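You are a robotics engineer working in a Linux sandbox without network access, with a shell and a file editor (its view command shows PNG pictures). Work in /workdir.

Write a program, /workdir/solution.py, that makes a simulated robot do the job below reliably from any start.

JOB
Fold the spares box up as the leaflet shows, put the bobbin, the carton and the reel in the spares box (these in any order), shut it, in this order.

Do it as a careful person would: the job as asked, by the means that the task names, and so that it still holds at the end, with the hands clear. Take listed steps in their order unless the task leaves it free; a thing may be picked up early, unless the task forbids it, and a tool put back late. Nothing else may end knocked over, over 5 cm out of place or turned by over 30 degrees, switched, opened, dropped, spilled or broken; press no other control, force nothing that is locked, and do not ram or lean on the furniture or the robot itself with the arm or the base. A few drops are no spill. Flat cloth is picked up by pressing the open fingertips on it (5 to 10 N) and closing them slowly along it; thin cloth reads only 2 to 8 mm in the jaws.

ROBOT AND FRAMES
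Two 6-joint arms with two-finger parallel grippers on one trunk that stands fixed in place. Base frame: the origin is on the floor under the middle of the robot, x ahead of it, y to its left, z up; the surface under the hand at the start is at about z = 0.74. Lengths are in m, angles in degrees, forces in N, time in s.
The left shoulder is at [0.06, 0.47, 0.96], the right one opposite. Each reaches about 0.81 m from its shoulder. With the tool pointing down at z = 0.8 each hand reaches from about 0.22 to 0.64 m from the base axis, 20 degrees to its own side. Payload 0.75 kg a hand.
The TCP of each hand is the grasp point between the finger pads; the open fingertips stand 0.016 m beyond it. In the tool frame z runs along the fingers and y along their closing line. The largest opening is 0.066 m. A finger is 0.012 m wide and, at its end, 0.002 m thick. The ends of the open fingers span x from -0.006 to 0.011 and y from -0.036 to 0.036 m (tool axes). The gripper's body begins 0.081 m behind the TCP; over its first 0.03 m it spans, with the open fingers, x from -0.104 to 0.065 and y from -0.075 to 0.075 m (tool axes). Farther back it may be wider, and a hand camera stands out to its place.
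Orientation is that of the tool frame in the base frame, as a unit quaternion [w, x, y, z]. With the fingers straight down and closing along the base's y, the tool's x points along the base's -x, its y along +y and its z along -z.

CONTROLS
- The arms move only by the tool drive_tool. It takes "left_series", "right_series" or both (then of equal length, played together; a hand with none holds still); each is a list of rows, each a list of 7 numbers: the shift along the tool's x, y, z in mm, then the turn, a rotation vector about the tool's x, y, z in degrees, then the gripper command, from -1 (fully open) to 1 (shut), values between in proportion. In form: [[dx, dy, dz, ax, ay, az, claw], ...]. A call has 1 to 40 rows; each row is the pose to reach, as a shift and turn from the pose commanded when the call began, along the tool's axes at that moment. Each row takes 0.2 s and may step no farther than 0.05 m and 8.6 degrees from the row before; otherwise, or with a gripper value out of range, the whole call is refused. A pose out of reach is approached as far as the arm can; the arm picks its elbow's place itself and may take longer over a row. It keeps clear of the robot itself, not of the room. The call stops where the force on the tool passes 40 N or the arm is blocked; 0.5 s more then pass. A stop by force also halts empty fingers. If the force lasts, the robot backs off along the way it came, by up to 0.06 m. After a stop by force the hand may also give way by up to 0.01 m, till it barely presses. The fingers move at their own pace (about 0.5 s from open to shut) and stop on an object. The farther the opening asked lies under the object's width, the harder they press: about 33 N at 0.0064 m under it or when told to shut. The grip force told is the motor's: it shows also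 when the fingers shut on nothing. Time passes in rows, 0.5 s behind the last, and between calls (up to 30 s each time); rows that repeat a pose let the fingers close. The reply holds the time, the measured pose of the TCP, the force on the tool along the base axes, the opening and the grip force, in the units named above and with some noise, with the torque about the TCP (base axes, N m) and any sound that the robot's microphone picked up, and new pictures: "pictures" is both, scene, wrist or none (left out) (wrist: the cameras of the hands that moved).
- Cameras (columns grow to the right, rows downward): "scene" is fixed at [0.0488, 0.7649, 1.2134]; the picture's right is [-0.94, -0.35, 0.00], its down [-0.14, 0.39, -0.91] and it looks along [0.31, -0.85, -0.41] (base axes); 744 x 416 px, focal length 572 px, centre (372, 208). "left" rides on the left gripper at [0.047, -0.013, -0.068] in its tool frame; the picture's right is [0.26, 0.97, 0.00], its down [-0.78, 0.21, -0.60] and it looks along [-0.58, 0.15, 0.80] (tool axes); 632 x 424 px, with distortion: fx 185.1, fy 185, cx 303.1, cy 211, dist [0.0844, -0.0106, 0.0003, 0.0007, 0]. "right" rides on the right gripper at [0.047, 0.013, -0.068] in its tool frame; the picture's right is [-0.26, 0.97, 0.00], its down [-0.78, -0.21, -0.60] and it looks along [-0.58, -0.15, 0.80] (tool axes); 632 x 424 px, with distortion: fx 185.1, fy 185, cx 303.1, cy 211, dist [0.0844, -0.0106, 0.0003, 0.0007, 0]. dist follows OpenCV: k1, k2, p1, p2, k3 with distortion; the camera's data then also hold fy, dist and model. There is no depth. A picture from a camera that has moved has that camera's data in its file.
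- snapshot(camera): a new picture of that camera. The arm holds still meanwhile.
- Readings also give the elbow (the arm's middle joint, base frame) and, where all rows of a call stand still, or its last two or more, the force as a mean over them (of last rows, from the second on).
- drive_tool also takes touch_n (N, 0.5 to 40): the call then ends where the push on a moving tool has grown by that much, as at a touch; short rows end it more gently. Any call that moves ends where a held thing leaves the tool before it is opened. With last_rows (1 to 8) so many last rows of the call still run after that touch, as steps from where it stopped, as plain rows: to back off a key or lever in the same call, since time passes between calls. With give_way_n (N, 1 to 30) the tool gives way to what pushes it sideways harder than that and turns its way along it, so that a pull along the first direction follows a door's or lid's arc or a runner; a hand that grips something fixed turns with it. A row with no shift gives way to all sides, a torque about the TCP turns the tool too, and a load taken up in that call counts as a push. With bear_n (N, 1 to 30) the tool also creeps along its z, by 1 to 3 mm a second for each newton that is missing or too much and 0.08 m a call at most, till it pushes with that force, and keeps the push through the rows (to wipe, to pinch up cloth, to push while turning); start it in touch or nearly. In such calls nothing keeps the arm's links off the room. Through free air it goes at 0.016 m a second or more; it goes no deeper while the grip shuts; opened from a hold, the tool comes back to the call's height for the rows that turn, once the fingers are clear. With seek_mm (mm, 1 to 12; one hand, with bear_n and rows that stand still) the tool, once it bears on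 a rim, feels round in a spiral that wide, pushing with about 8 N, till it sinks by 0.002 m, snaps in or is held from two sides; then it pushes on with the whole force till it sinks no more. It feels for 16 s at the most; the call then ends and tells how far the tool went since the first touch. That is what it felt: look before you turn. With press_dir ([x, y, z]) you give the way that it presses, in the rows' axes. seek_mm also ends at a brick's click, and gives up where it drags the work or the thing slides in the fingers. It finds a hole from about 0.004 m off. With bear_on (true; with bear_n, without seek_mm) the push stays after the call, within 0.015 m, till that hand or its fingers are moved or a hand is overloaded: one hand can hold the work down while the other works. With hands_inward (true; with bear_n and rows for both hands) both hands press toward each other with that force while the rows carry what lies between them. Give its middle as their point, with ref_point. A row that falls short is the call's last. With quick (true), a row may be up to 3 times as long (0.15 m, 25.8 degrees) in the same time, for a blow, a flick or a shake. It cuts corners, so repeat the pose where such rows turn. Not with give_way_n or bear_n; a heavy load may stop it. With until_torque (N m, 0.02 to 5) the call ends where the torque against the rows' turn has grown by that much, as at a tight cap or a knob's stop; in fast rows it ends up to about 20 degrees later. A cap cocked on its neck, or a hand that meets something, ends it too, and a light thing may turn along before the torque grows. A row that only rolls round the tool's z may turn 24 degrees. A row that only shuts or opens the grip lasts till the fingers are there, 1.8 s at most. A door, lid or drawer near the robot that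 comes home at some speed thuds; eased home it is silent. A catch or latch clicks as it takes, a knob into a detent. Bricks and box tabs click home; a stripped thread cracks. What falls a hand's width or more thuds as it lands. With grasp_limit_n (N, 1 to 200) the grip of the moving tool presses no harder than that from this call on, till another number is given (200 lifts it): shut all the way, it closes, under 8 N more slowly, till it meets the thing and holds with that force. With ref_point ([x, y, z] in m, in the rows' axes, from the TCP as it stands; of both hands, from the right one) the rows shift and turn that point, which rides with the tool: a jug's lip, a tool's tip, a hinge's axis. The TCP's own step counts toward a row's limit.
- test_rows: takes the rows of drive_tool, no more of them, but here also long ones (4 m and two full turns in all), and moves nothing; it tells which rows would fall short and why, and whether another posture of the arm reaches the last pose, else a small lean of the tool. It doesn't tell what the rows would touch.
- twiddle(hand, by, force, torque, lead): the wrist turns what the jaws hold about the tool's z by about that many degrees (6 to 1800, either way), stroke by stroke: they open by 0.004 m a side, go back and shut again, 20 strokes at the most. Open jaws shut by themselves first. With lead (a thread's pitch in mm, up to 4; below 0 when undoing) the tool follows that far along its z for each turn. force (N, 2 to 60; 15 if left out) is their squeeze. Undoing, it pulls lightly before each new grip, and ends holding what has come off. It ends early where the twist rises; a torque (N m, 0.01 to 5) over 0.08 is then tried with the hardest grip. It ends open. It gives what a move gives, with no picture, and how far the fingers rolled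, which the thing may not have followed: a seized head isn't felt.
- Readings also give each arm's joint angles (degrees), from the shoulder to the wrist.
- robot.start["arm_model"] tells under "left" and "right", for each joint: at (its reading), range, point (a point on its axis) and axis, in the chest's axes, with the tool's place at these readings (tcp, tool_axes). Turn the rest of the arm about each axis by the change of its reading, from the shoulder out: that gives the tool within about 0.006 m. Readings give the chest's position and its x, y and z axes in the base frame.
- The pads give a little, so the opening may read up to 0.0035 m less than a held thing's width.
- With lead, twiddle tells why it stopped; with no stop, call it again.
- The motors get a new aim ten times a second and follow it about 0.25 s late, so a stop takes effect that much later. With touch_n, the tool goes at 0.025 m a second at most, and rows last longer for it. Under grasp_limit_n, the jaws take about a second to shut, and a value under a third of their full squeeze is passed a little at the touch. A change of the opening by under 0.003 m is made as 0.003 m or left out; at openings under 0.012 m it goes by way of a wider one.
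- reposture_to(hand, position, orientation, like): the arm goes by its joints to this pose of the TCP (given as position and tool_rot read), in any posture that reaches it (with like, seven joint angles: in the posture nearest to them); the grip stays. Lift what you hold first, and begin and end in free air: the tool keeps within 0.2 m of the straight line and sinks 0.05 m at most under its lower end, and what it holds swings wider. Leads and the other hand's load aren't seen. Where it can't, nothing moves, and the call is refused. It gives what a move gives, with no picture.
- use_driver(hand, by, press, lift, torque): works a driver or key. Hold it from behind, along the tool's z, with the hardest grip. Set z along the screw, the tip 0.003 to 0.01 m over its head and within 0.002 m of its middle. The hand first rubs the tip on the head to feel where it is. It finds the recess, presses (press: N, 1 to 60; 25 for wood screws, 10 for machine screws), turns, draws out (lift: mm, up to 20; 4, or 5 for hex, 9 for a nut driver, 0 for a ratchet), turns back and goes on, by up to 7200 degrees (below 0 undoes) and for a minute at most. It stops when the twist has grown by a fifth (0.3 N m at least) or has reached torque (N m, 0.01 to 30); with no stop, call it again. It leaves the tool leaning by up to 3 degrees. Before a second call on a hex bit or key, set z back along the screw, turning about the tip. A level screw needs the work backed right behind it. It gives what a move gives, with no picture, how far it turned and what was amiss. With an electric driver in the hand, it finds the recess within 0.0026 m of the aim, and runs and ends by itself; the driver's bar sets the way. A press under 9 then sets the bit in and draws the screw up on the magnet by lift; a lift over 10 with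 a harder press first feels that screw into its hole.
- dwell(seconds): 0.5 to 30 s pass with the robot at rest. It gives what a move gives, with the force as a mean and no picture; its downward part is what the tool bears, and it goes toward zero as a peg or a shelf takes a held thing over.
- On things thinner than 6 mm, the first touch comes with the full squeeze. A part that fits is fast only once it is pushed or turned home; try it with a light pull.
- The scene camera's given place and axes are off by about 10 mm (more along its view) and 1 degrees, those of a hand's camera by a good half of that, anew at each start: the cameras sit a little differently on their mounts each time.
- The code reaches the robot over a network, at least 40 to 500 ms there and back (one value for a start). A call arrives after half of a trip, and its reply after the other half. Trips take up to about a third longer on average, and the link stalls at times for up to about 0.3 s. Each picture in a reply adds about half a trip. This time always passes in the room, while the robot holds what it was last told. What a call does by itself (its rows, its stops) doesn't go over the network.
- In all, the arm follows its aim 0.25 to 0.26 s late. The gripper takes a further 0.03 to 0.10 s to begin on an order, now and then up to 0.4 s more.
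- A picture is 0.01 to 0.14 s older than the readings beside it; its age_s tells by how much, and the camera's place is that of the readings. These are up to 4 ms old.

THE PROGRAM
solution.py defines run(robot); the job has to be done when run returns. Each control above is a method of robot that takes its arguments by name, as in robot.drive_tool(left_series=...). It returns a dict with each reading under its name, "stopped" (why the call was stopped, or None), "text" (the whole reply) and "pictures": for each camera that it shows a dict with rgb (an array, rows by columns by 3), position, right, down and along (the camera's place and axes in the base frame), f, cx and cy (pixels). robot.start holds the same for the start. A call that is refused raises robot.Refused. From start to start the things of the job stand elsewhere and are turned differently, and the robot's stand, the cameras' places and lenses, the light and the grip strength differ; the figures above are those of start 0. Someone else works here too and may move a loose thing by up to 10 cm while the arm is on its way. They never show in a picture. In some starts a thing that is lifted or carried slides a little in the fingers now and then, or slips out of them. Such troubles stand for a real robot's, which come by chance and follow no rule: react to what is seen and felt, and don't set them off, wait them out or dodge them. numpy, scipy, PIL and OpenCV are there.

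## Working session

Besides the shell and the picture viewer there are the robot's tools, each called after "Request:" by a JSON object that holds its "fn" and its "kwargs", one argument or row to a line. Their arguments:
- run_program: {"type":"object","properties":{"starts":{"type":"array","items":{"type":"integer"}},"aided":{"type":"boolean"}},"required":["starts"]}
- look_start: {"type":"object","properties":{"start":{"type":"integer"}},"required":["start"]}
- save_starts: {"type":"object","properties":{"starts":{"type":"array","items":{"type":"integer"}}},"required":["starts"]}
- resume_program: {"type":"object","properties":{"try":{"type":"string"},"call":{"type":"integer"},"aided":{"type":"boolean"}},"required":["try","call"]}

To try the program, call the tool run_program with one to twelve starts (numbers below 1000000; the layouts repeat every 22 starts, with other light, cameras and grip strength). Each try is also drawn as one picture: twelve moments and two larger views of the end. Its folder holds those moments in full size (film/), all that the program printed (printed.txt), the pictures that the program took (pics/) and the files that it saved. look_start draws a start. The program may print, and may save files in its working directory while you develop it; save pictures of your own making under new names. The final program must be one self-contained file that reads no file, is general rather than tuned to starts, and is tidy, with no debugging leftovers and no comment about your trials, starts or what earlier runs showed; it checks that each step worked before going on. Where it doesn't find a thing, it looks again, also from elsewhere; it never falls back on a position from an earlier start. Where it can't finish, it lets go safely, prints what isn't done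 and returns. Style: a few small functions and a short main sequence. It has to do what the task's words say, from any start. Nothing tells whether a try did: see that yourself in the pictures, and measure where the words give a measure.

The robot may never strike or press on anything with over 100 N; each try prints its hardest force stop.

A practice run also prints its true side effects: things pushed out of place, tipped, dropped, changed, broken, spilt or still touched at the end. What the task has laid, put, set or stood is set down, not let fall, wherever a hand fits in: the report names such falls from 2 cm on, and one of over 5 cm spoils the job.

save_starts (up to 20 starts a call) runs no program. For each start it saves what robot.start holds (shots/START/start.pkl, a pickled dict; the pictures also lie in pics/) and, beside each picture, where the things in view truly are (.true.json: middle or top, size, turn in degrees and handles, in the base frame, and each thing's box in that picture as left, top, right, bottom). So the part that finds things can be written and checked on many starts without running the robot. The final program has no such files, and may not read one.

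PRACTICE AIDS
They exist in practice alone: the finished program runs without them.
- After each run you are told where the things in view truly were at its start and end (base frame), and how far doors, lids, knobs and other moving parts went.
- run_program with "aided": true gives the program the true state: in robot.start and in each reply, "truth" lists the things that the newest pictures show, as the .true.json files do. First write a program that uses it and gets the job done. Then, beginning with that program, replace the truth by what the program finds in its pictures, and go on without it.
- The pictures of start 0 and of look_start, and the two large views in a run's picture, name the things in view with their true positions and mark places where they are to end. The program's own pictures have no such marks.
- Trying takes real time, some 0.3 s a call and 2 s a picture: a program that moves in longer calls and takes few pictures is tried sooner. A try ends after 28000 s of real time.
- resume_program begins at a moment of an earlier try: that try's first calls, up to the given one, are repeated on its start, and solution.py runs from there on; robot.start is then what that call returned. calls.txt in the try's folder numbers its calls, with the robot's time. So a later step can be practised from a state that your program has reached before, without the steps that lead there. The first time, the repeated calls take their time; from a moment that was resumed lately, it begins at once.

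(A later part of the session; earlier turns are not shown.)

```bash
cd /workdir; for r in 061_start66 062_start71; do sed -n 2,22p runs/$r/log.txt | cut -c1-170; done; cat src/h_fold.py
```

```text
== shut  (resume at 310) spot 363 31 2
311 t606 fly<shut l:e[0 -1 -1]F[-7 1 1]w0.0 r:e[0 -2 0]F[0 0 2]w0.0 WT=87 FW=89 IW=92 LW=99 LFE=90 RS=90 lid=16 LBE=91 LS=90 flap=64 RBE=92 bobbin=(333,57,752,92,0) carto
  see [203] d[-1 0 1] err[-0.9  0.   0.5] 
314 t608 settle<shut r:e[2 -3 0]F[-3 -5 2]w0.0  
315 t610 shut r:e[3 -2 -1]F[-7 -9 18]w0.0  
316 t613 shut l:e[-1 1 -8]F[11 -6 -3]w0.0 BW=60 RW=100 
317 t614 shut l:e[-1 0 -5]F[10 -5 -3]w0.0 lid=19 BW=70 
318 t615 shut l:e[0 0 -4]F[8 -5 -2]w0.0 BW=86 
319 t617 shut l:e[1 1 0]F[8 -4 -1]w0.0 lid=34 BW=91 
320 t618 shut l:e[1 1 1]F[7 -5 -1]w0.0 lid=48 
321 t619 shut l:e[4 0 6]F[8 -5 1]w0.0 r:e[3 -1 -1]F[-3 -4 5]w0.0 flap=78 
322 t620 shut l:e[7 0 10]F[8 -5 2]w0.0 r:e[4 -1 -2]F[-6 -9 15]w0.0 lid=45 flap=102 
323 t622 shut l:e[1 -2 9]F[4 -1 5]w0.0 r:e[3 -1 -2]F[3 8 8]w0.0 flap=106 lid=56 
324 t623 shut l:e[-3 0 -2]F[2 -1 5]w0.0 r:e[2 -1 -2]F[2 8 7]w0.0 lid=75 
325 t624 shut l:e[-4 1 -5]F[3 0 4]w0.0 r:e[1 -2 -2]F[0 4 5]w0.0 flap=94 lid=86 
326 t626 shut r:e[-1 3 3]F[-4 -6 -1]w0.0  
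327 t629 shut l:e[-5 0 -6]F[-5 4 3]w0.0 r:e[0 -3 -8]F[-1 -1 6]w0.0 box[4 -1 -1] flap=84 lid=95 bobbin=(336,56,752,91,0) carton=(385,49,751,2,0) 
328 t635 wait<shut box[4 -1 -1]  
329 t637 shut l:e[0 0 0]F[-1 1 -4]w0.0 box[4 -1 -1]  
330 t639 shut r:e[1 2 0]F[0 0 -4]w0.0 box[4 -1 -1] BW=88 reel=(356,-4,752,120,0) 
331 t644 wait<shut box[4 -1 -1]  
== shut  (resume at 340) spot 370 29 1
341 t727 fly<shut l:e[1 -1 -2]F[-8 2 2]w0.0 r:e[2 3 5]F[-2 -3 2]w0.0 WT=85 FW=89 LW=97 IW=94 RFE=90 LFE=90 RS=90 lid=17 LBE=90 LS=89 flap=70 bobbin=(358,55,752,-175,0) ca
  see [120] d[-2 0 0] err[-1.5  0.2  0.2] 
344 t730 settle<shut r:e[2 2 4]F[-3 -5 3]w0.0 RBE=90 
345 t732 shut r:e[3 1 0]F[0 4 17]w0.0  
346 t735 shut l:e[-2 0 -9]F[10 -6 -3]w0.0 BW=59 
347 t736 shut l:e[0 0 -8]F[10 -6 -3]w0.0 lid=21 BW=68 
348 t738 shut l:e[0 1 -5]F[10 -5 -3]w0.0 BW=85 
349 t740 shut l:e[2 2 -2]F[9 -5 -2]w0.0 lid=34 BW=91 
350 t742 shut l:e[2 0 -1]F[7 -5 -1]w0.0 lid=48 RW=100 
351 t743 shut l:e[3 0 3]F[8 -5 0]w0.0 r:e[3 -1 0]F[-2 0 9]w0.0 flap=82 
352 t744 shut l:e[6 0 6]F[8 -3 1]w0.0 r:e[3 -1 -1]F[-4 -3 15]w0.0 flap=102 
353 t746 shut l:e[2 -2 6]F[5 -2 3]w0.0 r:e[3 -1 0]F[4 11 8]w0.0 flap=105 lid=56 
354 t747 shut l:e[-3 -1 -2]F[2 0 3]w0.0 r:e[2 -3 -1]F[2 8 10]w0.0 lid=75 
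355 t749 shut l:e[-5 -1 -7]F[1 -1 4]w0.0 r:e[2 -3 -1]F[0 7 11]w0.0 flap=92 lid=87 
356 t751 shut r:e[-1 0 -2]F[-3 -7 0]w0.0  
357 t754 shut l:e[-3 -3 -5]F[-4 3 2]w0.0 r:e[2 -7 -7]F[1 1 13]w0.0 box[4 -3 0] flap=86 lid=94 bobbin=(360,52,752,-174,0) carton=(409,55,751,-148,0) reel=(380,-6,752,-59,0
358 t760 wait<shut box[4 -3 0]  
359 t762 shut l:e[1 1 -1]F[0 -1 -4]w0.0 box[4 -3 0]  
360 t764 shut r:e[2 -2 -6]F[0 0 -5]w0.0 box[4 -3 0]  
361 t770 wait<shut box[4 -3 0]  
STROKES = ((10, 14), (16, 16), (6, 12), (20, 18), (10, 16), (14, 12), (10, 14))
SPRUNG = {"front wall": 52, "wall top": 52, "inner wall": 61}
LOCKED = {"front wall": 89, "wall top": 84, "inner wall": 95}


def pin(rig, side, u, v, inward, ahead, other):
    """Holds the card down with one hand, and brings the other to a waypoint."""
    def tip(z, press=0):
        return rig.at((u, side * v, z), lean(side, inward, ahead), 0, force=Z * -press)

    rig.fly({side: tip(70), -side: other})
    look(rig)
    rig.move({side: [tip(10), tip(3), tip(3, 18)]}, hold=1)


def behind(rig, hinge, out, R):
    """Waypoints for the finger outside a panel: its distance from the hinge, its height, and its push and lift."""
    finger = np.sign(R[:, 1] @ out)
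    return lambda gap, d, z, push=0, lift=0: rig.at(hinge + out * d + Z * z, R, gap, finger, Z * lift - out * push)


def arc(finger, gap, radius, angle, push=0):
    """The waypoint behind a panel that stands at this angle."""
    return finger(gap, radius * cos(angle) + 2 * sin(angle), 1.5 + radius * sin(angle) - 2 * cos(angle),
                  push * sin(angle), push * cos(angle))


def lift_edge(rig, side, name, leaning, gap, r):
    """Rubs the edge of a flat panel upward until it stays raised, then gets under it and stands it up."""
    for tilt, push in STROKES:
        finger = leaning(tilt)
        rig.fly({side: finger(gap, r + 6, 60)}, height=55)
        look(rig, [side], {name: 12})
        if rig.box.angles[name] > 11:
            break
        rig.settle({side: finger(gap, r + 6, 10)})
        rig.move({side: [finger(gap, r + 4, *point) for point in ((4,), (0,), (0, 0, -6))]})
        rig.move({side: [finger(gap, r, 0, push, -5)]})
        rig.move({side: [finger(gap, np.sqrt(r ** 2 - (0.85 * z) ** 2), z, push) for z in (0, 3, 6, 10, 14, 18, 22, 26, 30)]})
        rig.move({side: [finger(gap, r + 8, 33), finger(gap, r + 8, 55)]})
    else:
        raise Trouble(f"the {name} does not come up")
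    finger = leaning(42)
    rig.fly({side: finger(gap, r + 9, 45)}, height=40)
    rig.settle({side: finger(gap, r + 9, 12)})
    path = [(r + 6, 3), (r - 4, 3)] + [(r * cos(a), 0.78 * r * sin(a), 4, 2) for a in (25, 38, 52, 65)]
    rig.move({side: [finger(gap, *point) for point in path]})


def fold_side(rig, side):
    def leaning(tilt):
        return behind(rig, np.array([0, side * 76.3, 0]), side * Y, lean(side, tilt))

    make_room(rig, 315)
    pin(rig, -side, 0, 25, 28, 0, leaning(10)(WIDE, 51, 60))
    lift_edge(rig, side, NAME[side] + " side", leaning, WIDE, 45)
    rig.move({side: [arc(leaning(42), WIDE, 33, angle, 2) for angle in range(75, 136, 15)]})
    rig.wait(15)
    rig.move({side: [arc(leaning(42), WIDE, 33, angle) for angle in range(120, 50, -15)]})
    check(rig, {NAME[side] + " side": (68, 81, 100)})


def fold_ears(rig, side):
    """Takes each ear of a side wall by its faces and swings it well inward."""
    def ear(end, angle, gap, z=25, out=0):
        along = np.array([end * cos(angle), -side * sin(angle), 0])
        z_axis, x_axis = along * sin(13) - Z * cos(13), -along * cos(13) - Z * sin(13)
        return rig.at([end * 63.2, side * (76.3 + out), z] + 45 * along, np.column_stack([x_axis, np.cross(z_axis, x_axis), z_axis]), gap)

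    make_room(rig, 315)
    wanted = {NAME[side] + " back ear": (66, 88, 115), NAME[side] + " front ear": (66, 83, 100)}
    for name, end, seconds in zip(wanted, (1, -1), (8, 0.5)):
        angle = rig.box.angles.get(name, 0)
        if angle >= wanted[name][0]:
            continue
        if rig.arms[-side].force.any():
            rig.fly({side: ear(end, angle, 54, 70, 6)})
        else:
            pin(rig, -side, 160, 60, 35, 10, ear(end, angle, 54, 70, 6))
            look(rig, [side])
        rig.move({side: [ear(end, angle, 54, 60, 6), ear(end, angle, 54, 25, 6), ear(end, angle, 0)]}, hold=1)
        rig.move({side: [ear(end, a, 0) for a in np.linspace(angle, 158, 24)[1:]]})
        rig.wait(seconds)
        rig.move({side: [ear(end, a, 0) for a in np.linspace(158, 100, 9)[1:]] + [ear(end, 90, 30), ear(end, 90, 30, 70)]})
        look(rig, [side], {name: wanted[name][1]})
    check(rig, wanted)


def fold_flap(rig):
    """Folds the flap short of square, so that it will rub on the front wall and hold the lid."""
    side = rig.near
    finger = behind(rig, np.array([235, side * 22, 0]), X, lean(side, 35, -7, side * Y))
    make_room(rig, 265)
    pin(rig, -side, 155, -18, 36, 18, finger(46, 43, 60))
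    lift_edge(rig, side, "flap", lambda tilt: finger, 46, 36.7)
    rig.move({side: [arc(finger, 46, 26, angle, 3) for angle in (80, 95, 110, 125)]}, hold=3)
    rig.move({side: [arc(finger, 46, 26, angle) for angle in (105, 85, 65)] + [finger(46, 30, 30)]})
    check(rig, {"flap": (52, 68, 90)})


def fold_wing(rig, side):
    """Folds a wing flat onto the lid, so that it springs back to lean a little inward."""
    def leaning(tilt, ahead=0):
        return behind(rig, np.array([182, side * 72, 0]), side * Y, lean(side, tilt, ahead))

    make_room(rig, 265)
    pin(rig, -side, 182, 20, 28, 10, leaning(10)(46, 43, 60))
    lift_edge(rig, side, NAME[side] + " wing", leaning, 46, 37)
    over = leaning(34, 10)
    way = ((80, 46), (90, 44), (110, 40), (130, 32), (150, 28), (165, 26))
    rig.move({side: [arc(over, gap, 26.6, angle, 3) for angle, gap in way] + [over(26, -26.6, 6, 0, -10)]}, hold=1)
    rig.wait(3)
    rig.move({side: [over(26, -26.6, 6)] + [arc(over, gap, 26.6, angle) for angle, gap in way[-2::-1]]})
    check(rig, {NAME[side] + " wing": (90, 100, 125)})


def raise_front(rig, side):
    """Reaches under the front wall from the side and creases it upright."""
    def finger(u, v, z):
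        return rig.at((u, side * v, z), turn(Z * -side * 10) @ lean(side, 53), WIDE, side)

    def under(angle, v):
        return finger(-66.4 - 68 * cos(angle) - 12 * sin(angle), v, 2 + (68 - 12 * cos(angle)) * sin(angle))

    rig.fly({side: finger(-130, 97, 70)})
    rig.move({side: [finger(-130, 92, 8), finger(-130, 88, 3), finger(-130, 64, 4)]})
    rig.move({side: [under(angle, 60) for angle in (15, 30, 45)] + [under(angle, 55) for angle in (60, 75, 86)]}, hold=5)
    rig.move({side: [under(angle, 55) for angle in (70, 55, 40)] + [finger(-135, 100, 55), finger(-100, 130, 80)]})


def front_finger(rig, side, u, z, gap, ahead=20, press=0):
    """A waypoint for the inner one of two fingers that lie across the front wall."""
    R = lean(side, 15, ahead, side * Y)
    return rig.at((u, side * 38, z), R, gap, np.sign(R[0, 1]), Z * -press)


def work_front(rig, side, pace, hold, *points):
    rig.move({side: [front_finger(rig, side, *point) for point in points]}, pace, hold)


def roll_front(rig, side):
    """Pushes the front wall up and rolls its top over the ears."""
    rig.fly({side: front_finger(rig, side, -120, 120, 0, 12)}, height=120)
    work_front(rig, side, 12, 0, (-150, 100, 0, 12), (-150, 54, 0, 12), (-122, 70, 0), (-100, 80, 20), (-72, 84, 40))
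    work_front(rig, side, 10, 0, (-48, 79, 52), (-36, 66, 56), (-29, 52, 56))


def front_face(rig, side):
    """Where the upright front wall's outer face is, now that the box has been pushed against the hand that holds it."""
    holder = rig.arms[-side]
    return -68 + (holder.pose()[0] - holder.aimed()[0]) @ rig.box.axes[:, 0]


def catch_front(rig, side):
    """Pushes up a front wall that is rolled but has sprung back, and takes it between the fingers again."""
    rig.fly({side: front_finger(rig, side, -120, 120, 0, 12)}, height=120)
    work_front(rig, side, 12, 0, (-145, 100, 0, 10), (-145, 42, 0, 10), (-110, 44, 0, 10), (-92, 52, 0, 12))
    work_front(rig, side, 10, 0, (-76, 60, 14), (-56, 64, 44), (-43, 58, 62), (-27, 54, 54))


def lock_front(rig, side):
    """Folds the inner wall down, squeezes it and drags its tabs into their slots, then presses them home."""
    work_front(rig, side, 8, 1, (-27, 46, 46, 20, 3))
    work_front(rig, side, 8, 1, (-27, 36, 45, 15, 4), (-30, 26, 42, 10, 4))
    work_front(rig, side, 8, 1, (-35, 18, 37, 4, 4), (-40, 11, 32, 0, 4))
    rig.box, outside, clicks = rig.box.folded(SPRUNG), front_face(rig, side), rig.clicks
    for gap in (22, 18, 14, 11):
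        work_front(rig, side, 8, 3, (outside + gap, 9, gap, 0))
    for gap in (9, 8, 6.5):
        work_front(rig, side, 8, 1, (outside + 15, 9, 15, 0), (outside + 15, 27, 15, 0))
        work_front(rig, side, 8, 3, (outside + gap, 27, gap, 0))
        work_front(rig, side, 3, 1, (outside + gap, 8, gap, 0))
        if rig.clicks > clicks:
            break
    work_front(rig, side, 25, 0, (outside + 20, 14, 30, 0), (outside + 20, 70, 30, 0))
    seat = [rig.at((outside + 9, side * 20, z), lean(side, 20), 0, force=(press / 8, 0, -press))
            for z, press in ((75, 0), (53, 0), (50, 6), (48, 16))]
    rig.fly({side: seat[0]})
    rig.move({side: seat[1:]}, hold=2)


def fold_front(rig):
    """With one hand holding a side wall, folds the front wall over the ears until its tabs click home."""
    side, rolled, clicks = rig.near, rig.box.angles.get("inner wall", 0) > 30, rig.clicks
    make_room(rig)
    grip_walls(rig)
    carry(rig, 366)
    if not rolled:
        rock(rig, -52, 0.5)
    release_walls(rig, [side])
    rig.move({-side: [wall(rig, -side, 0, 22, press=5)]})
    for attempt in range(3):
        if rolled or attempt:
            catch_front(rig, side)
        else:
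            raise_front(rig, side)
            roll_front(rig, side)
        lock_front(rig, side)
        if rig.clicks > clicks:
            rig.box = rig.box.folded(LOCKED)
            break
    rig.park([side])
    release_walls(rig, [-side])
    check(rig, {"front wall": (76, 89, 108)})
    rig.box = rig.box.folded(LOCKED)


def crease_back(rig):
    """Tilts the box backward, so that the back wall stays raised enough to reach under the lid."""
    make_room(rig)
    grip_walls(rig, 30)
    carry(rig, 262, 30)
    rock(rig, 66, 10, 30)
    carry(rig, 360, 30)
    release_walls(rig, ahead=30)
    check(rig, {"back wall": (20, 30, 70)})


def lid_finger(rig, side, u, v, z, inward=32, ahead=0, force=(0, 0, 0)):
    return rig.at((u, side * v, z), lean(side, inward, ahead), 0, force=force)


def raise_lid(rig):
    """With the front wall held, pushes the back wall upright and creases the lid forward."""
    def grip(gap, back=0, press=0):
        R = lean(-side, 30, 0, -side * Y)
        return rig.at([-63.2, -side * 42, 28] - R[:, 2] * back, R, gap, force=Z * -press)

    def push(pace, *points):
        rig.move({side: [lid_finger(rig, side, *point) for point in points]}, pace)

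    side = rig.near
    make_room(rig, 360)
    rig.fly({-side: grip(36, 50), side: lid_finger(rig, side, 160, 125, 65, 45)})
    look(rig)
    rig.move({-side: [grip(36, 40), grip(36), grip(0), grip(0, 0, 4)], side: [lid_finger(rig, side, 165, 100, 22, 45)]}, hold=1)
    if not 5 < rig.arms[-side].width < 12:
        raise Trouble("the front wall is not in the fingers")
    push(12, (165, 58, 16, 45))
    push(7, (141, 58, 23, 45), (131, 58, 43, 45, -3), (115, 58, 61, 44, -10), (95, 55, 73, 42, -18),
         (74, 50, 78, 40, -25), (66, 47, 79, 38, -22), (57, 45, 77, 36, -15), (47, 45, 71, 33, -5))
    rig.wait(10)
    push(12, (57, 45, 77, 36, -15), (80, 47, 76, 38, -25), (125, 50, 72, 40, -25), (140, 125, 80, 45, -20))
    rig.move({-side: [grip(0), grip(26), grip(26, 50)]})
    check(rig, {"back wall": (40, 48, 80), "lid": (8, 17, 45)})
```

View /workdir/runs/062_start71/film.png

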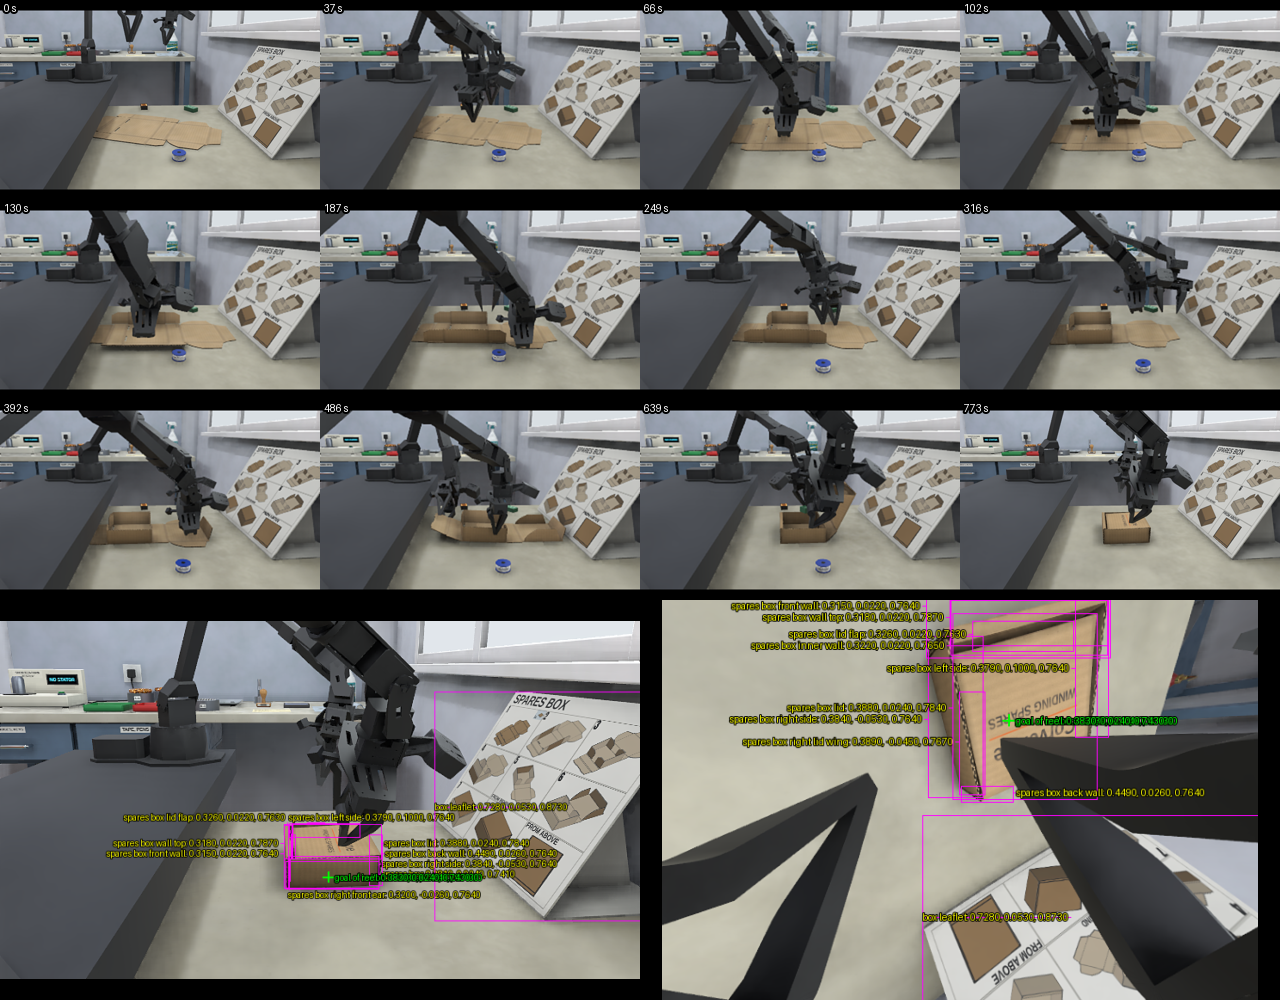

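```bash
cd /workdir; cat src/i_items.py src/d_z_things.py
```

```text
SLOTS = {"carton": (27, 26), "bobbin": (-27, 26), "reel": (0, -35)}
LOOKOUTS = ((40, 200, 170, 10, 0), (130, 170, 170, 20, 28), (-30, 130, 170, 25, -15), (20, 280, 170, -10, 10), (170, 150, 190, 35, 30))


def hand_points(gap):
    """Points all over the fingers, their rail, both cameras and the motor, in the tool's frame."""
    fingers = [(x * (6 + 0.35 * d), y * (gap / 2 + back * (2 + 0.36 * d)), 16 - d)
               for d in range(0, 81, 8) for x in (-1, 0, 1) for y in (-1, 1) for back in (0, 1)]
    bodies = (((-30, 38), (-72, 72), (-101, -69)), ((40, 66), (-23, 23), (-99, -71)),
              ((-110, -45), (-21, 21), (-150, -97)), ((-27, 27), (-27, 27), (-180, -100)))
    return np.vstack([fingers] + [list(itertools.product(*(np.linspace(a, b, (b - a) // 18 + 2) for a, b in body))) for body in bodies])


def obstacles(rig, name):
    """The box's panels, the other items, the robot's trunk and the room that the leaflet may take up."""
    frames, far = rig.box.frames(), max(600, rig.items[name][0][0] + 40)
    spare = 9 * (rig.box.angles.get("back wall", 0) > 15)
    blocks = [Block(PANELS[key].points, *frames[key][::-1], spare * key.endswith(("lid", "flap", "wing")))
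              for key in HINGES]
    blocks += [Block(item_points(key), *rig.items[key]) for key in rig.items if key != name]
    return blocks + [Block([(-300, -600, 0), (175, 600, 100)], Z * BENCH, np.eye(3)),
                     Block([(0, -600, -100), (300, 600, 400)], (far, 0, BENCH), turn(Y * 25))]


def item_cloud(name, place, axes):
    return item_points(name) @ axes.T + place


def margin_in_box(rig, cloud):
    """How far an item lies within the part of the floor that the wings and the flap leave free."""
    u, v, _ = rig.box.local(cloud).T
    return min(u.min() + 56, 70 - u.max(), 67 - np.abs(v).max())


def places_in_box(rig, name, side):
    """Poses for an item in the box, each with its merit and the room that it should have."""
    for u, v, yaw in itertools.product((-33, *range(-27, 46, 9)), (-44, -35, -26, -13, 0, 13, 20, 26, 32, 40), range(0, 360, 30)):
        pose = rig.box.world((u, v, 3)), rig.box.axes @ turn(Z * yaw)
        if margin_in_box(rig, item_cloud(name, *pose)) > 8:
            yield -0.6 * np.hypot(*np.subtract((u, v), SLOTS[name])) - 6 * abs(sin(yaw)) * (name == "carton"), 10, pose


def places_aside(rig, name, side):
    """Poses for an item on the bench beside the box's lane, each with its merit and the room that it should have."""
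    for x, out, yaw in itertools.product(range(280, 521, 24), (180, 195, 215, 250), range(0, 360, 30)):
        pose = np.array([x, rig.lane + side * out, BENCH]), turn(Z * yaw)
        apart = np.abs(item_cloud(name, *pose)[:, 1] - rig.lane).min()
        depth = rig.depth[tuple(np.int32((pose[0] - MAP[0, 0])[:2] / CELL))]
        if apart > 160 and depth > 30:
            yield 0.1 * min(apart, 190) + 0.25 * min(depth, 64) - 0.03 * abs(x - 400) - 0.01 * out - 3 * (x < 370), 46, pose


def holding(place, axes, grasp, gap, back=0, press=0):
    """The waypoint for the hand at an item, or drawn back from it; grasp has the tool's axes in the item's frame."""
    R = axes @ grasp
    return place + Z * (4 + 6 * abs(R[2, 0])) - R[:, 2] * (16 + back), R, gap, Z * -press


def way_in(rig, side, start, grasp):
    """The open hand's way from the side of the box to where it looks at an item."""
    high, low = (holding(*start, grasp, WIDE, back) for back in (110, 55))
    u, v, _ = rig.box.local(high[0])
    return [(high[0] + rig.box.axes[:, 1] * side * max(170 - side * v, 0) * (u > 20), *high[1:]), high, low]


def routes(rig, side, start, goal):
    """An item's ways to above its goal: low over the bench as far as can be, or at the height of the walls."""
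    def over(pose, z):
        return np.r_[pose[0][:2], BENCH + z], pose[1]

    out = np.clip(side * rig.box.local(start[0])[1], 150, 200)
    wide, close = ((rig.box.world((0, side * v, 0)), goal[1]) for v in (out, 135))
    return ([over(start, 32), over(goal, 32)], [over(start, 32), over(wide, 32), over(close, 32), over(close, 61), over(goal, 61)],
            [over(start, 61), over(goal, 61)])


class Transfer:
    """A grasp on an item, a goal and a route, all within one arm's reach and clear of everything else."""

    def __init__(self, rig, name, side, choices):
        self.rig, self.name, self.side, self.arm = rig, name, side, rig.arms[side]
        self.blocks, self.start = obstacles(rig, name), rig.items[name]
        self.hands = {width: hand_points(min(width + 12, WIDE)) for width in (*SIZES[name][:2], WIDE)}
        grasps = best(self.grasps(), 24)
        for spots in self.spots(choices):
            plans = [(merit + more, grasp, width, goal) for merit, grasp, width in grasps for more, goal in self.goals(spots, grasp, width)]
            for _, self.grasp, width, self.goal in best(plans, 200):
                for self.way, route in enumerate(routes(rig, side, self.start, self.goal)):
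                    if self.passable(route, width):
                        return
        raise Trouble(f"there is no clear way for the {name}")

    def room(self, cloud):
        return min(block.distance(cloud).min() for block in self.blocks)

    def clearance(self, points, poses):
        """How near points of the hand come to an obstacle at some poses; nothing where a pose is too far."""
        if any(self.arm.stretch(*pose) > 572 for pose in poses):
            return 0
        return self.room(np.vstack([points @ R.T + p for p, R, *_ in poses]))

    def grasps(self):
        """Grasps across the item or along it. One a little askew turns the item to the jaws as they shut."""
        for yaw, skew, tilt in itertools.product((0, 90, 180, 270), (0, -25, 25), range(-36, 37, 12)):
            grasp, width = turn(Z * (yaw + skew)) @ lean(self.side, 0, tilt), SIZES[self.name][yaw % 180 == 0]
            cost = 0.06 * abs(tilt) + 0.3 * max(width - 30, 0) + abs(skew) * (self.name != "reel") * width / 110
            room = self.clearance(self.hands[WIDE], [holding(*self.start, grasp, WIDE, back) for back in (0, 40, 80, 110)])
            if room > 0.5:
                with contextlib.suppress(Trouble):
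                    joints = self.arm.posture(*holding(*self.start, grasp, WIDE, 55)[:2])
                    yield min(room, 14) - cost - 0.01 * abs(joints[5]), grasp, width

    def spots(self, choices):
        """Free places for the item, a hundred at a time and the best first."""
        for places in choices:
            spots = best((merit + 0.5 * min(room, ample), pose) for merit, ample, pose in places(self.rig, self.name, self.side)
                         if (room := self.room(item_cloud(self.name, *pose))) > 0.35 * ample)
            yield from (spots[first:first + 100] for first in range(0, len(spots), 100))

    def goals(self, spots, grasp, width):
        for merit, (place, axes) in spots:
            swing = abs(turn_of(self.start[1].T @ axes)[2])
            room = swing < 150 and self.clearance(self.hands[width], [holding(place + Z * z, axes, grasp, 0) for z in (0, 45, 95)])
            if room > 1.5:
                yield merit + 1.5 * min(room, 10) - 0.015 * swing, (place, axes)

    def passable(self, route, width):
        path = way_in(self.rig, self.side, self.start, self.grasp) + [holding(*pose, self.grasp, 0) for pose in (self.start, *route, self.goal)]
        try:
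            legs = [[self.arm.posture(*path[0][:2])]]
            for p, R, *_ in path[1:]:
                legs.append(self.arm.line(legs[-1][-1], p, R))
        except Trouble:
            return False
        joints = np.vstack(legs)
        if np.abs(np.diff(joints, axis=0)).max() > 16 or np.abs(joints[:, 4]).min() < 12 or np.abs(joints).max() > 155:
            return False
        p, R, *_ = holding(np.zeros(3), np.eye(3), self.grasp, 0)
        loaded = np.vstack([self.hands[width], (item_points(self.name) - p) @ R])
        return all(self.clearance(points, [self.arm.forward(each) for each in np.vstack(part)]) > least
                   for points, part, least in ((self.hands[WIDE], legs[:4], 0.5), (loaded, legs[4:], 1.5)))


def best(options, count=None):
    return sorted(options, key=lambda option: -option[0])[:count]


def locate(rig, name):
    """Looks round the bench until the item is seen. Gives points of it."""
    for u, v, z, inward, ahead in LOOKOUTS:
        if name not in rig.items:
            rig.fly({s: rig.at((u, s * v, z), lean(s, inward, ahead), WIDE) for s in NAME}, height=140, hold=1)
            note_items(rig, rig.views())
    if name not in rig.items:
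        raise Trouble(f"the {name} is not to be seen")
    return item_cloud(name, *rig.items[name])


def approach(rig, name, choices):
    """Brings an open hand over an item, and plans anew until the item is seen to lie where it was taken to be."""
    for _ in range(4):
        side = LEFT if locate(rig, name)[:, 1].mean() > rig.lane else RIGHT
        plan = Transfer(rig, name, side, choices)
        place, axes = rig.items.pop(name)
        path = way_in(rig, side, (place, axes), plan.grasp)
        rig.fly({side: path[0], -side: rig.at((0, -side * 220, 130), lean(-side, 25, -10), WIDE)}, height=110)
        rig.move({side: path[1:]}, hold=1)
        seen = find_item(rig.views([side]), name, rig.depth)
        if seen:
            half = 90 if name == "carton" else 45
            twist = (turn_of(axes.T @ seen[1])[2] + half) % (2 * half) - half
            rig.items[name] = seen[0], axes @ turn(Z * twist)
            if np.linalg.norm(seen[0] - place) < 12 and abs(twist) < 15:
                return plan
        rig.move({side: path[1::-1]})
    raise Trouble(f"the {name} is seen at a new place each time")


def transfer(rig, name, *choices):
    """Picks an item up and sets it down at the first kind of place that it can be taken to."""
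    plan = approach(rig, name, choices)
    side, arm, grasp, start, (place, axes) = plan.side, plan.arm, plan.grasp, rig.items.pop(name), plan.goal
    rig.settle({side: holding(*start, grasp, WIDE, 28)})
    rig.move({side: [holding(*start, grasp, gap) for gap in (WIDE, 0)]}, pace=12, hold=1)
    rig.unsettled.add(name)
    route = [holding(*pose, grasp, 0) for pose in routes(rig, side, start, plan.goal)[plan.way]]
    for part in (route[:1], route[1:], [holding(place + Z * 10, axes, grasp, 0)], [holding(place - Z, axes, grasp, 0, press=3)]):
        if not 14 < arm.width < 58:
            raise Trouble(f"the {name} is not in the fingers")
        rig.move({side: part}, pace=18, loaded=True)
    rig.unsettled.discard(name)
    arm.gap, gap = max(arm.width - 4, 0), min(arm.width + 12, WIDE)
    rig.move({side: [holding(place, axes, grasp, gap)]}, hold=1)
    rig.move({side: [holding(place + Z * z, axes, grasp, gap) for z in (25, 95)]}, pace=18)
    check(rig)


def set_aside(rig, name, reach=np.inf):
    """Takes an item out of the lane in which the box is worked on, or in from beyond an easy reach."""
    def awkward():
        x, y, _ = locate(rig, name).T
        return np.abs(y - rig.lane).min() < 147 or x.max() > reach

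    if awkward():
        transfer(rig, name, places_aside)
    if awkward():
        raise Trouble(f"the {name} is still in the way")


def make_room(rig, x=None):
    """Clears the lane, and brings the box to where the next fold is made."""
    for name in SIZES:
        set_aside(rig, name)
    if x:
        bring(rig, x)


def pack(rig, name):
    """Sets an item down in the box, unless it lies well in there. One that has merely fallen in is taken up again."""
    def inside():
        return margin_in_box(rig, locate(rig, name)) > -1

    if not inside():
        set_aside(rig, name, 570)
    if not inside() or name in rig.unsettled:
        rig.unsettled.discard(name)
        bring(rig, 360)
        transfer(rig, name, places_in_box, places_aside)
    if not inside():
        raise Trouble(f"the {name} does not lie well in the box")
SIZES = {"carton": (52, 30, 17), "bobbin": (36, 28, 18), "reel": (36, 36, 18)}


class Block:
    """The cuboid round some points of a thing's own frame, for keeping clear of it."""

    def __init__(self, points, place, axes, spare=0):
        self.place, self.axes, self.low, self.high = place, axes, np.min(points, 0) - spare, np.max(points, 0) + spare

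    def distance(self, points):
        local = (points - self.place) @ self.axes
        beyond = np.maximum(self.low - local, local - self.high)
        return np.linalg.norm(np.maximum(beyond, 0), axis=-1) + np.minimum(beyond.max(-1), 0)


def item_points(name, shrink=0):
    """Points round an item's sides, with the origin under its middle."""
    length, width, height = SIZES[name]
    around = np.arange(0, 360, 15)
    ring = np.c_[cos(around), sin(around)]
    if name != "reel":
        ring /= np.abs(ring).max(1)[:, None]
    ring *= length / 2 - shrink, width / 2 - shrink
    return np.vstack([np.c_[ring, np.full(len(ring), z)] for z in (height - shrink, height / 2, 2 * shrink)])


def item_colour(view, name):
    """The pixels that have an item's colour (green, copper or blue), with the glare and the print among them."""
    red, green, blue = np.moveaxis(view.colour, 2, 0)
    own = {"carton": (green - red > 0.17) & (green - blue > -0.06), "bobbin": (view.tint > 0.8) & (green - blue > 0.2),
           "reel": (blue - red > 0.5) & (blue - green > 0.4)}[name]
    own = np.uint8(own & view.inside & (view.colour.max(2) > -1.3))
    patch = np.ones((2 * int(11 * view.focal[0] / max(view.place[2] - BENCH, 100)) + 1,) * 2)
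    own |= ((red > 0.2) | (view.log[..., 0] > 5.52)) & (view.tint > 0.1) & (cv2.dilate(own, patch) > 0)
    return np.float32(cv2.morphologyEx(own, cv2.MORPH_CLOSE, patch))


def find_item(views, name, depth):
    """Where an item lies (place and axes), or None. It is a small patch of its colour that stands alone on the bench."""
    masks = [item_colour(view, name) for view in views]
    plains = [(view.ground + view.card) * (1 - mask) for view, mask in zip(views, masks)]
    votes, others = (sum(view.plan(image, 12) * view.steep(MAP) for view, image in zip(views, images)) for images in (masks, plains))
    share = votes / (votes + others + 0.2)
    middle, inner, outer = (cv2.boxFilter(share, -1, (n, n), normalize=False) for n in (5, 19, 27))
    alone = (middle / 25 - (outer - inner) / 90) * (depth > (30 if name == "reel" else 10)) * (MAP[..., 0] > 190)
    if alone.max() < 0.5:
        return None
    if name == "bobbin":
        masks = [np.maximum(mask, 0.7 * cv2.dilate(mask, np.ones((13, 13))) * (view.colour.max(2) < -0.6)) for view, mask in zip(views, masks)]
        plains = [plain * (mask == 0) for plain, mask in zip(plains, masks)]
    place, yaw, points = MAP.reshape(-1, 3)[alone.argmax()], 0, item_points(name, 2)
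    if name == "reel":
        points = points[points[:, 2] > 12] + Z
    for reach, swing in ((14, 82), (4, 10)):
        shifts = np.linspace(-reach, reach, 9)
        places = place + np.array([(x, y, 0) for x in shifts for y in shifts])
        yaws = yaw + np.linspace(-swing, swing, 13)
        cloud = (places[:, None, None] + np.einsum("aij,pj->api", turn(yaws[:, None] * Z), points)).reshape(-1, len(points), 3)
        scores = sum(view.sample(cv2.GaussianBlur(mask - plain, (0, 0), 1.5), view.pixels(cloud)).mean(1)
                     for view, mask, plain in zip(views, masks, plains))
        place, yaw = places[scores.argmax() // len(yaws)], yaws[scores.argmax() % len(yaws)]
    return place, turn(Z * yaw * (name != "reel"))


def bench_map(views):
    """For each cell of the map, how far it lies within the bare bench (or the card on it)."""
    votes = 0
    for view in views:
        light = view.colour.mean(2)
        bench = (light > -0.4) & (view.tint > -0.11) & (view.colour[..., 2] - view.colour[..., 1] < 0.09)
        votes = votes + view.plan(np.float32(view.inside & (light > -1.2)) * (2 * np.float32(bench) - 1))
    bench = cv2.morphologyEx(cv2.medianBlur(np.uint8(votes > 0), 5), cv2.MORPH_CLOSE, np.ones((21, 21)), borderValue=0)
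    return cv2.distanceTransform(bench, cv2.DIST_L2, 5) * CELL


def bench_edge(depth):
    """The y up to which the bench reaches on the left."""
    band = depth[np.abs(MAP[:, 0, 0] - 360) < 70]
    return MAP[0, :, 1][(band > 0).mean(0) > 0.6].max()
```

```bash
cd /workdir; cat src/d_view.py
```

```text
CORNERS = np.array([[8.7, 33, 14.2], [8.7, -33, 14.2]])
CELL = 4.0
MAP = np.stack(np.meshgrid(np.arange(60, 840, CELL), np.arange(-460, 460, CELL), [BENCH], indexing="ij"), -1)[:, :, 0]


class View:
    """A hand camera's picture without its distortion, and where it was taken from."""

    def __init__(self, picture, arm):
        self.arm, self.joints = arm, arm.joints
        p, R, _ = arm.forward(arm.joints)
        axes = turn(turn_of(np.column_stack([picture["right"], picture["down"], picture["along"]])))
        self.seat = R.T @ (np.array(picture["position"]) * 1000 - p), R.T @ axes
        self.place, self.axes = self.stand(*arm.errors)
        self.focal = np.array([picture["f"], picture.get("fy", picture["f"])])
        self.centre = np.array([picture["cx"], picture["cy"]])
        K = np.array([[self.focal[0], 0, self.centre[0]], [0, self.focal[1], self.centre[1]], [0, 0, 1]])
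        lens = np.array(picture.get("dist", np.zeros(5)), float)
        rgb = cv2.undistort(np.ascontiguousarray(picture["rgb"]), K, lens).astype(np.float32)
        self.inside = cv2.erode(np.uint8(rgb.max(2) > 0), np.ones((7, 7)), borderValue=0) > 0
        self.log = np.log(cv2.GaussianBlur(rgb, (0, 0), 0.8) + 8)

    def stand(self, offsets, footing, mount):
        """The camera's true place and axes, if the arm is off by this much."""
        p, R = self.arm.true(self.joints + offsets, footing)
        return p + R @ (self.seat[0] + mount[:3]), R @ turn(mount[3:]) @ self.seat[1]

    def balance(self, bench):
        """Sorts the pixels by their colour relative to the bench's."""
        self.colour = self.log - np.float32(bench)
        self.tint = self.colour @ np.float32([2, -1, -1])
        self.ground = (self.inside & (self.colour.mean(2) > -0.75) & (self.tint < 0.175)).astype(np.float32)
        self.card = (self.inside & (self.tint >= 0.175)).astype(np.float32)
        rows, columns = np.indices(self.inside.shape)
        dip = -np.dstack([(np.dstack([columns, rows]) - self.centre) / self.focal, np.ones_like(rows)]) @ self.axes[2]
        area = ((self.place[2] - BENCH) / self.focal[0]) ** 2 / np.maximum(dip, 0.1) ** 3
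        self.sign = (self.card * (self.colour.mean(2) > -0.9) - self.ground) * np.float32(np.minimum(area, 8))
        return self

    def local(self, points):
        return (points - self.place) @ self.axes

    def pixels(self, points):
        local = self.local(points)
        return self.centre + self.focal * local[..., :2] / np.maximum(local[..., 2:], 1e-3)

    def sample(self, image, pixels):
        return cv2.remap(image, np.float32(pixels).clip(-99, 999), None, cv2.INTER_LINEAR)

    def plan(self, image, height=0):
        """An image of this view as a map of the bench."""
        return self.sample(image, self.pixels(MAP + Z * height))

    def steep(self, points):
        """Whether points on the bench are seen from well above."""
        return np.linalg.norm(points - self.place, axis=-1) < 2.1 * (self.place[2] - BENCH)

    def bench_colour(self):
        """The colour of the bright pixels in front of the robot that are less brown than the card."""
        near = (np.abs(MAP[..., 0] - 400) < 170) & (np.abs(MAP[..., 1]) < 260)
        colours = self.plan(self.log)[near & (self.plan(np.float32(self.inside)) > 0.99)]
        light = colours.mean(1)
        colours = colours[light > np.percentile(light, 95) - 0.4]
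        tint = colours @ [2, -1, -1]
        return np.median(colours[np.abs(tint - np.percentile(tint, 25)) < 0.12], axis=0)

    def hull(self, points):
        """Those points of a convex body that make its outline."""
        local = self.local(points)
        points = points[np.abs(local[:, :2]).max(1) < 3 * local[:, 2]]
        if len(points) < 3:
            return points[:0]
        return points[cv2.convexHull(np.float32(self.pixels(points)), returnPoints=False)[:, 0]]

    def cover(self, hulls):
        mask = np.zeros(self.inside.shape, np.uint8)
        for hull in hulls:
            if len(hull):
                cv2.fillConvexPoly(mask, np.int32(np.round(self.pixels(hull) * 16)), 1, shift=4)
        return mask

    def edges(self, box, reach):
        """Along the box's outline: how far off the card's edge is seen, and how a step would move the outline."""
        hulls = {name: self.hull(points) for name, points in box.solids().items()}
        names, points, normals = [], [], []
        for name, hull in hulls.items():
            corners = self.pixels(hull)
            sides = np.roll(corners, -1, 0) - corners
            ends = np.cumsum(np.linalg.norm(sides, axis=1))
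            if len(hull) > 2:
                at = np.interp(np.arange(2, ends[-1], 4), np.r_[0, ends], np.arange(len(ends) + 1))
                index = at.astype(int)
                points.append(hull[index] + (np.roll(hull, -1, 0) - hull)[index] * (at % 1)[:, None])
                normals.append(sides[index, ::-1] * [1, -1] / np.linalg.norm(sides[index], axis=1)[:, None])
                names += [name] * len(at)
        if not names:
            return np.zeros(0), np.zeros((0, 6 + len(HINGES)))
        names, points, normals = np.array(names), np.vstack(points), np.vstack(normals)
        along = np.arange(-reach - 3, reach + 4)
        lines = self.pixels(points)[:, None] + along[:, None] * normals[:, None]
        cover = self.sample(self.cover(hulls.values()), lines)
        free = ~cover[:, (along >= 2) & (along <= 5)].any(1)
        card, ground, tint = (self.sample(image, lines) for image in (self.card, self.ground, self.tint))
        found = (card[:, :-6] > 0.5) & (ground[:, 5:-1] > 0.5) & (ground[:, 6:] > 0.5)
        drop = tint[:, 2:-4] - tint[:, 4:-2]
        best = (found * drop * np.exp(-(along[3:-3] / reach) ** 2)).argmax(1).clip(1, 2 * reach - 1)
        before, peak, after = (drop[np.arange(len(best)), best + k] for k in (-1, 0, 1))
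        keep = free & found[np.arange(len(best)), best] & (peak > 0.06) & (peak >= np.maximum(before, after))
        misses = best - reach + 0.5 * (before - after) / np.minimum(before - 2 * peak + after, -1e-6)
        names, points, normals = names[keep], points[keep], normals[keep] * self.focal
        local = self.local(points)
        pull = np.c_[normals, -(normals * local[:, :2]).sum(1) / local[:, 2]] / local[:, 2:] @ self.axes.T
        slopes, frames = np.zeros((len(points), 6 + len(HINGES))), box.frames()
        for name in set(names):
            own = names == name
            slopes[own] = np.einsum("ijk,ik->ij", box.motions(name, points[own], frames), pull[own])
        return misses[keep], slopes


def fit(views, box, doubt, reaches=(20, 14, 9, 6, 4, 3, 3)):
    """Moves the box, by about as much as is in doubt, until its outline lies on the card's edges.

    Gives the box, the number of edge points that agree, and how well they fix each number of a step.
    """
    total, prior = np.zeros(len(doubt)), np.diag(1 / np.maximum(doubt, 1e-3) ** 2)
    for reach in reaches:
        misses, slopes = map(np.concatenate, zip(*(view.edges(box, reach) for view in views)))
        step, scale = np.zeros(len(doubt)), max(1.0, reach / 4)
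        for width in (3 * scale, 2 * scale, scale, scale):
            weights = 0.1 / scale ** 2 / (1 + ((misses - slopes @ step) / width) ** 2)
            known = slopes.T @ (slopes * weights[:, None])
            step = np.linalg.solve(known + prior, slopes.T @ (weights * misses) - prior @ total)
        box, total = box.changed(step), total + step
    return box, int((np.abs(misses - slopes @ step) < 1.5).sum()), known


def agreement(views, box):
    """Card less ground within the box's outline, in square mm of the bench behind it."""
    solids = box.solids().values()
    masks = [view.cover(map(view.hull, solids)) for view in views]
    return sum(cv2.mean(view.sign, mask)[0] * cv2.countNonZero(mask) for view, mask in zip(views, masks))


def search(views, box):
    """Shifts and turns the box for as long as that makes it cover clearly more card."""
    best = agreement(views, box)
    for size in (48, 24, 12):
        while True:
            moves = [Box.lying(*box.spot + np.multiply(step, (size, size, size / 3)), box.angles)
                     for step in itertools.product((-1, 0, 1), repeat=3)]
            scores = [agreement(views, move) for move in moves]
            if max(scores) <= best + 150 * len(views):
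                break
            box, best = moves[np.argmax(scores)], max(scores)
    return box


def refold(views, box, expected):
    """The box with some creases at the angles that suit the views, or as expected where the views do not tell."""
    def score(angles):
        return agreement(views, box.folded(angles)) - 3 * sum(abs(angles[name] - expected[name]) for name in angles)

    best = max(({name: angle * share for name, angle in expected.items()} for share in np.linspace(0, 1, 6)), key=score)
    for name in expected:
        best = max(({**best, name: angle} for angle in (expected[name], *range(0, 131, 10))), key=score)
    return box.folded(best)


def fingertips(views):
    """The directions in which one camera sees the near corners of its open fingertips."""
    view = views[0]
    rows, columns = np.nonzero(np.exp(np.max([each.colour.mean(2) for each in views], axis=0)) < 0.62)
    dark = (np.c_[columns, rows] - view.centre) / view.focal
    seen = []
    for corner in CORNERS:
        near, beyond = (bearing(point, *view.seat) for point in (corner, corner + [1, -np.sign(corner[1]), 0]))
        close = dark[np.linalg.norm(dark - near, axis=1) < 0.2]
        height = close @ unit(beyond - near)
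        seen.append(close[height > height.max() - 1 / view.focal[0]].mean(0))
    return np.array(seen)


def bearing(points, place, axes):
    local = (points - place) @ axes
    return local[..., :2] / local[..., 2:]


def calibrate(views, box):
    """Finds the errors of both arms and the blank's place from views of the flat blank.

    Gives the blank, and whether the views agree on it.
    """
    own = {view.arm: [each for each in views if each.arm is view.arm] for view in views}
    tips = {arm: fingertips(own[arm]) for arm in own}
    spread = np.repeat([2.5, 2.0, 0.4, 5.0, 0.6], [6, 3, 3, 3, 3])
    numbers = np.r_[box.spot, np.zeros(36)]

    def misses(numbers):
        box, errors = Box.lying(*numbers[:3]), dict(zip(own, numbers[3:].reshape(2, 3, 6)))
        out = []
        for view, seen, weight in sights:
            place, axes = view.stand(*errors[view.arm])
            D = view.axes @ axes.T
            out.append(weight @ np.r_[view.place + D @ (box.place - place) - seen.place, turn_of(D @ box.axes @ seen.axes.T)])
        for arm in own:
            (place, axes), mount = own[arm][0].seat, errors[arm][2]
            out += [(bearing(CORNERS, place + mount[:3], turn(mount[3:]) @ axes) - tips[arm]).ravel() / 0.004,
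                    errors[arm].ravel() / spread]
        return np.concatenate(out)

    for reaches in ((36, 30, 24, 18, 12, 8, 5, 3), (16, 10, 6, 4, 3), (6, 4, 3, 3)):
        sights = []
        for view in views:
            seen, count, known = fit([view], box, np.r_[20, 20, 20, 4, 4, 4, np.zeros(len(HINGES))], reaches)
            if count > 40:
                scatter = np.linalg.inv(3 * known[:6, :6] + 1e-4 * np.eye(6)) + np.diag(np.repeat([0.3, 0.08], 3) ** 2)
                sights.append((view, seen, np.linalg.cholesky(np.linalg.inv(scatter)).T))
        solution = least_squares(misses, numbers, x_scale="jac", loss="soft_l1", f_scale=3, max_nfev=10)
        numbers, box = solution.x, Box.lying(*solution.x[:3])
        for arm, errors in zip(own, numbers[3:].reshape(2, 3, 6)):
            arm.correct(errors)
        for view in views:
            view.place, view.axes = view.stand(*view.arm.errors)
    agree = [view for (view, _, _), miss in zip(sights, solution.fun[:6 * len(sights)].reshape(-1, 6)) if np.abs(miss).max() < 4]
    return box, all(sum(view in agree for view in own[arm]) >= 4 for arm in own)
```

```bash
cd /workdir; ./b dev/d.py; tail -n 3 solution.py | cut -c1-100
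```

```text
    a=t_angles(rig.robot.r); f,w,i=(a.get(k,0) for k in ('front wall','wall top','inner wall'))
    d=lambda t: np.array([-cos(t),sin(t)]); p=np.array([-66.4,1.5])+45.6*d(f)+6.5*d(f+w)+45.7*d(f+w+
    log(f'      FINE {tag}: FW{f} WT{w} IW{i} tab u{p[0]:.1f} z{p[1]:.1f}', ' '.join(f"{A.name[0]}:e
```

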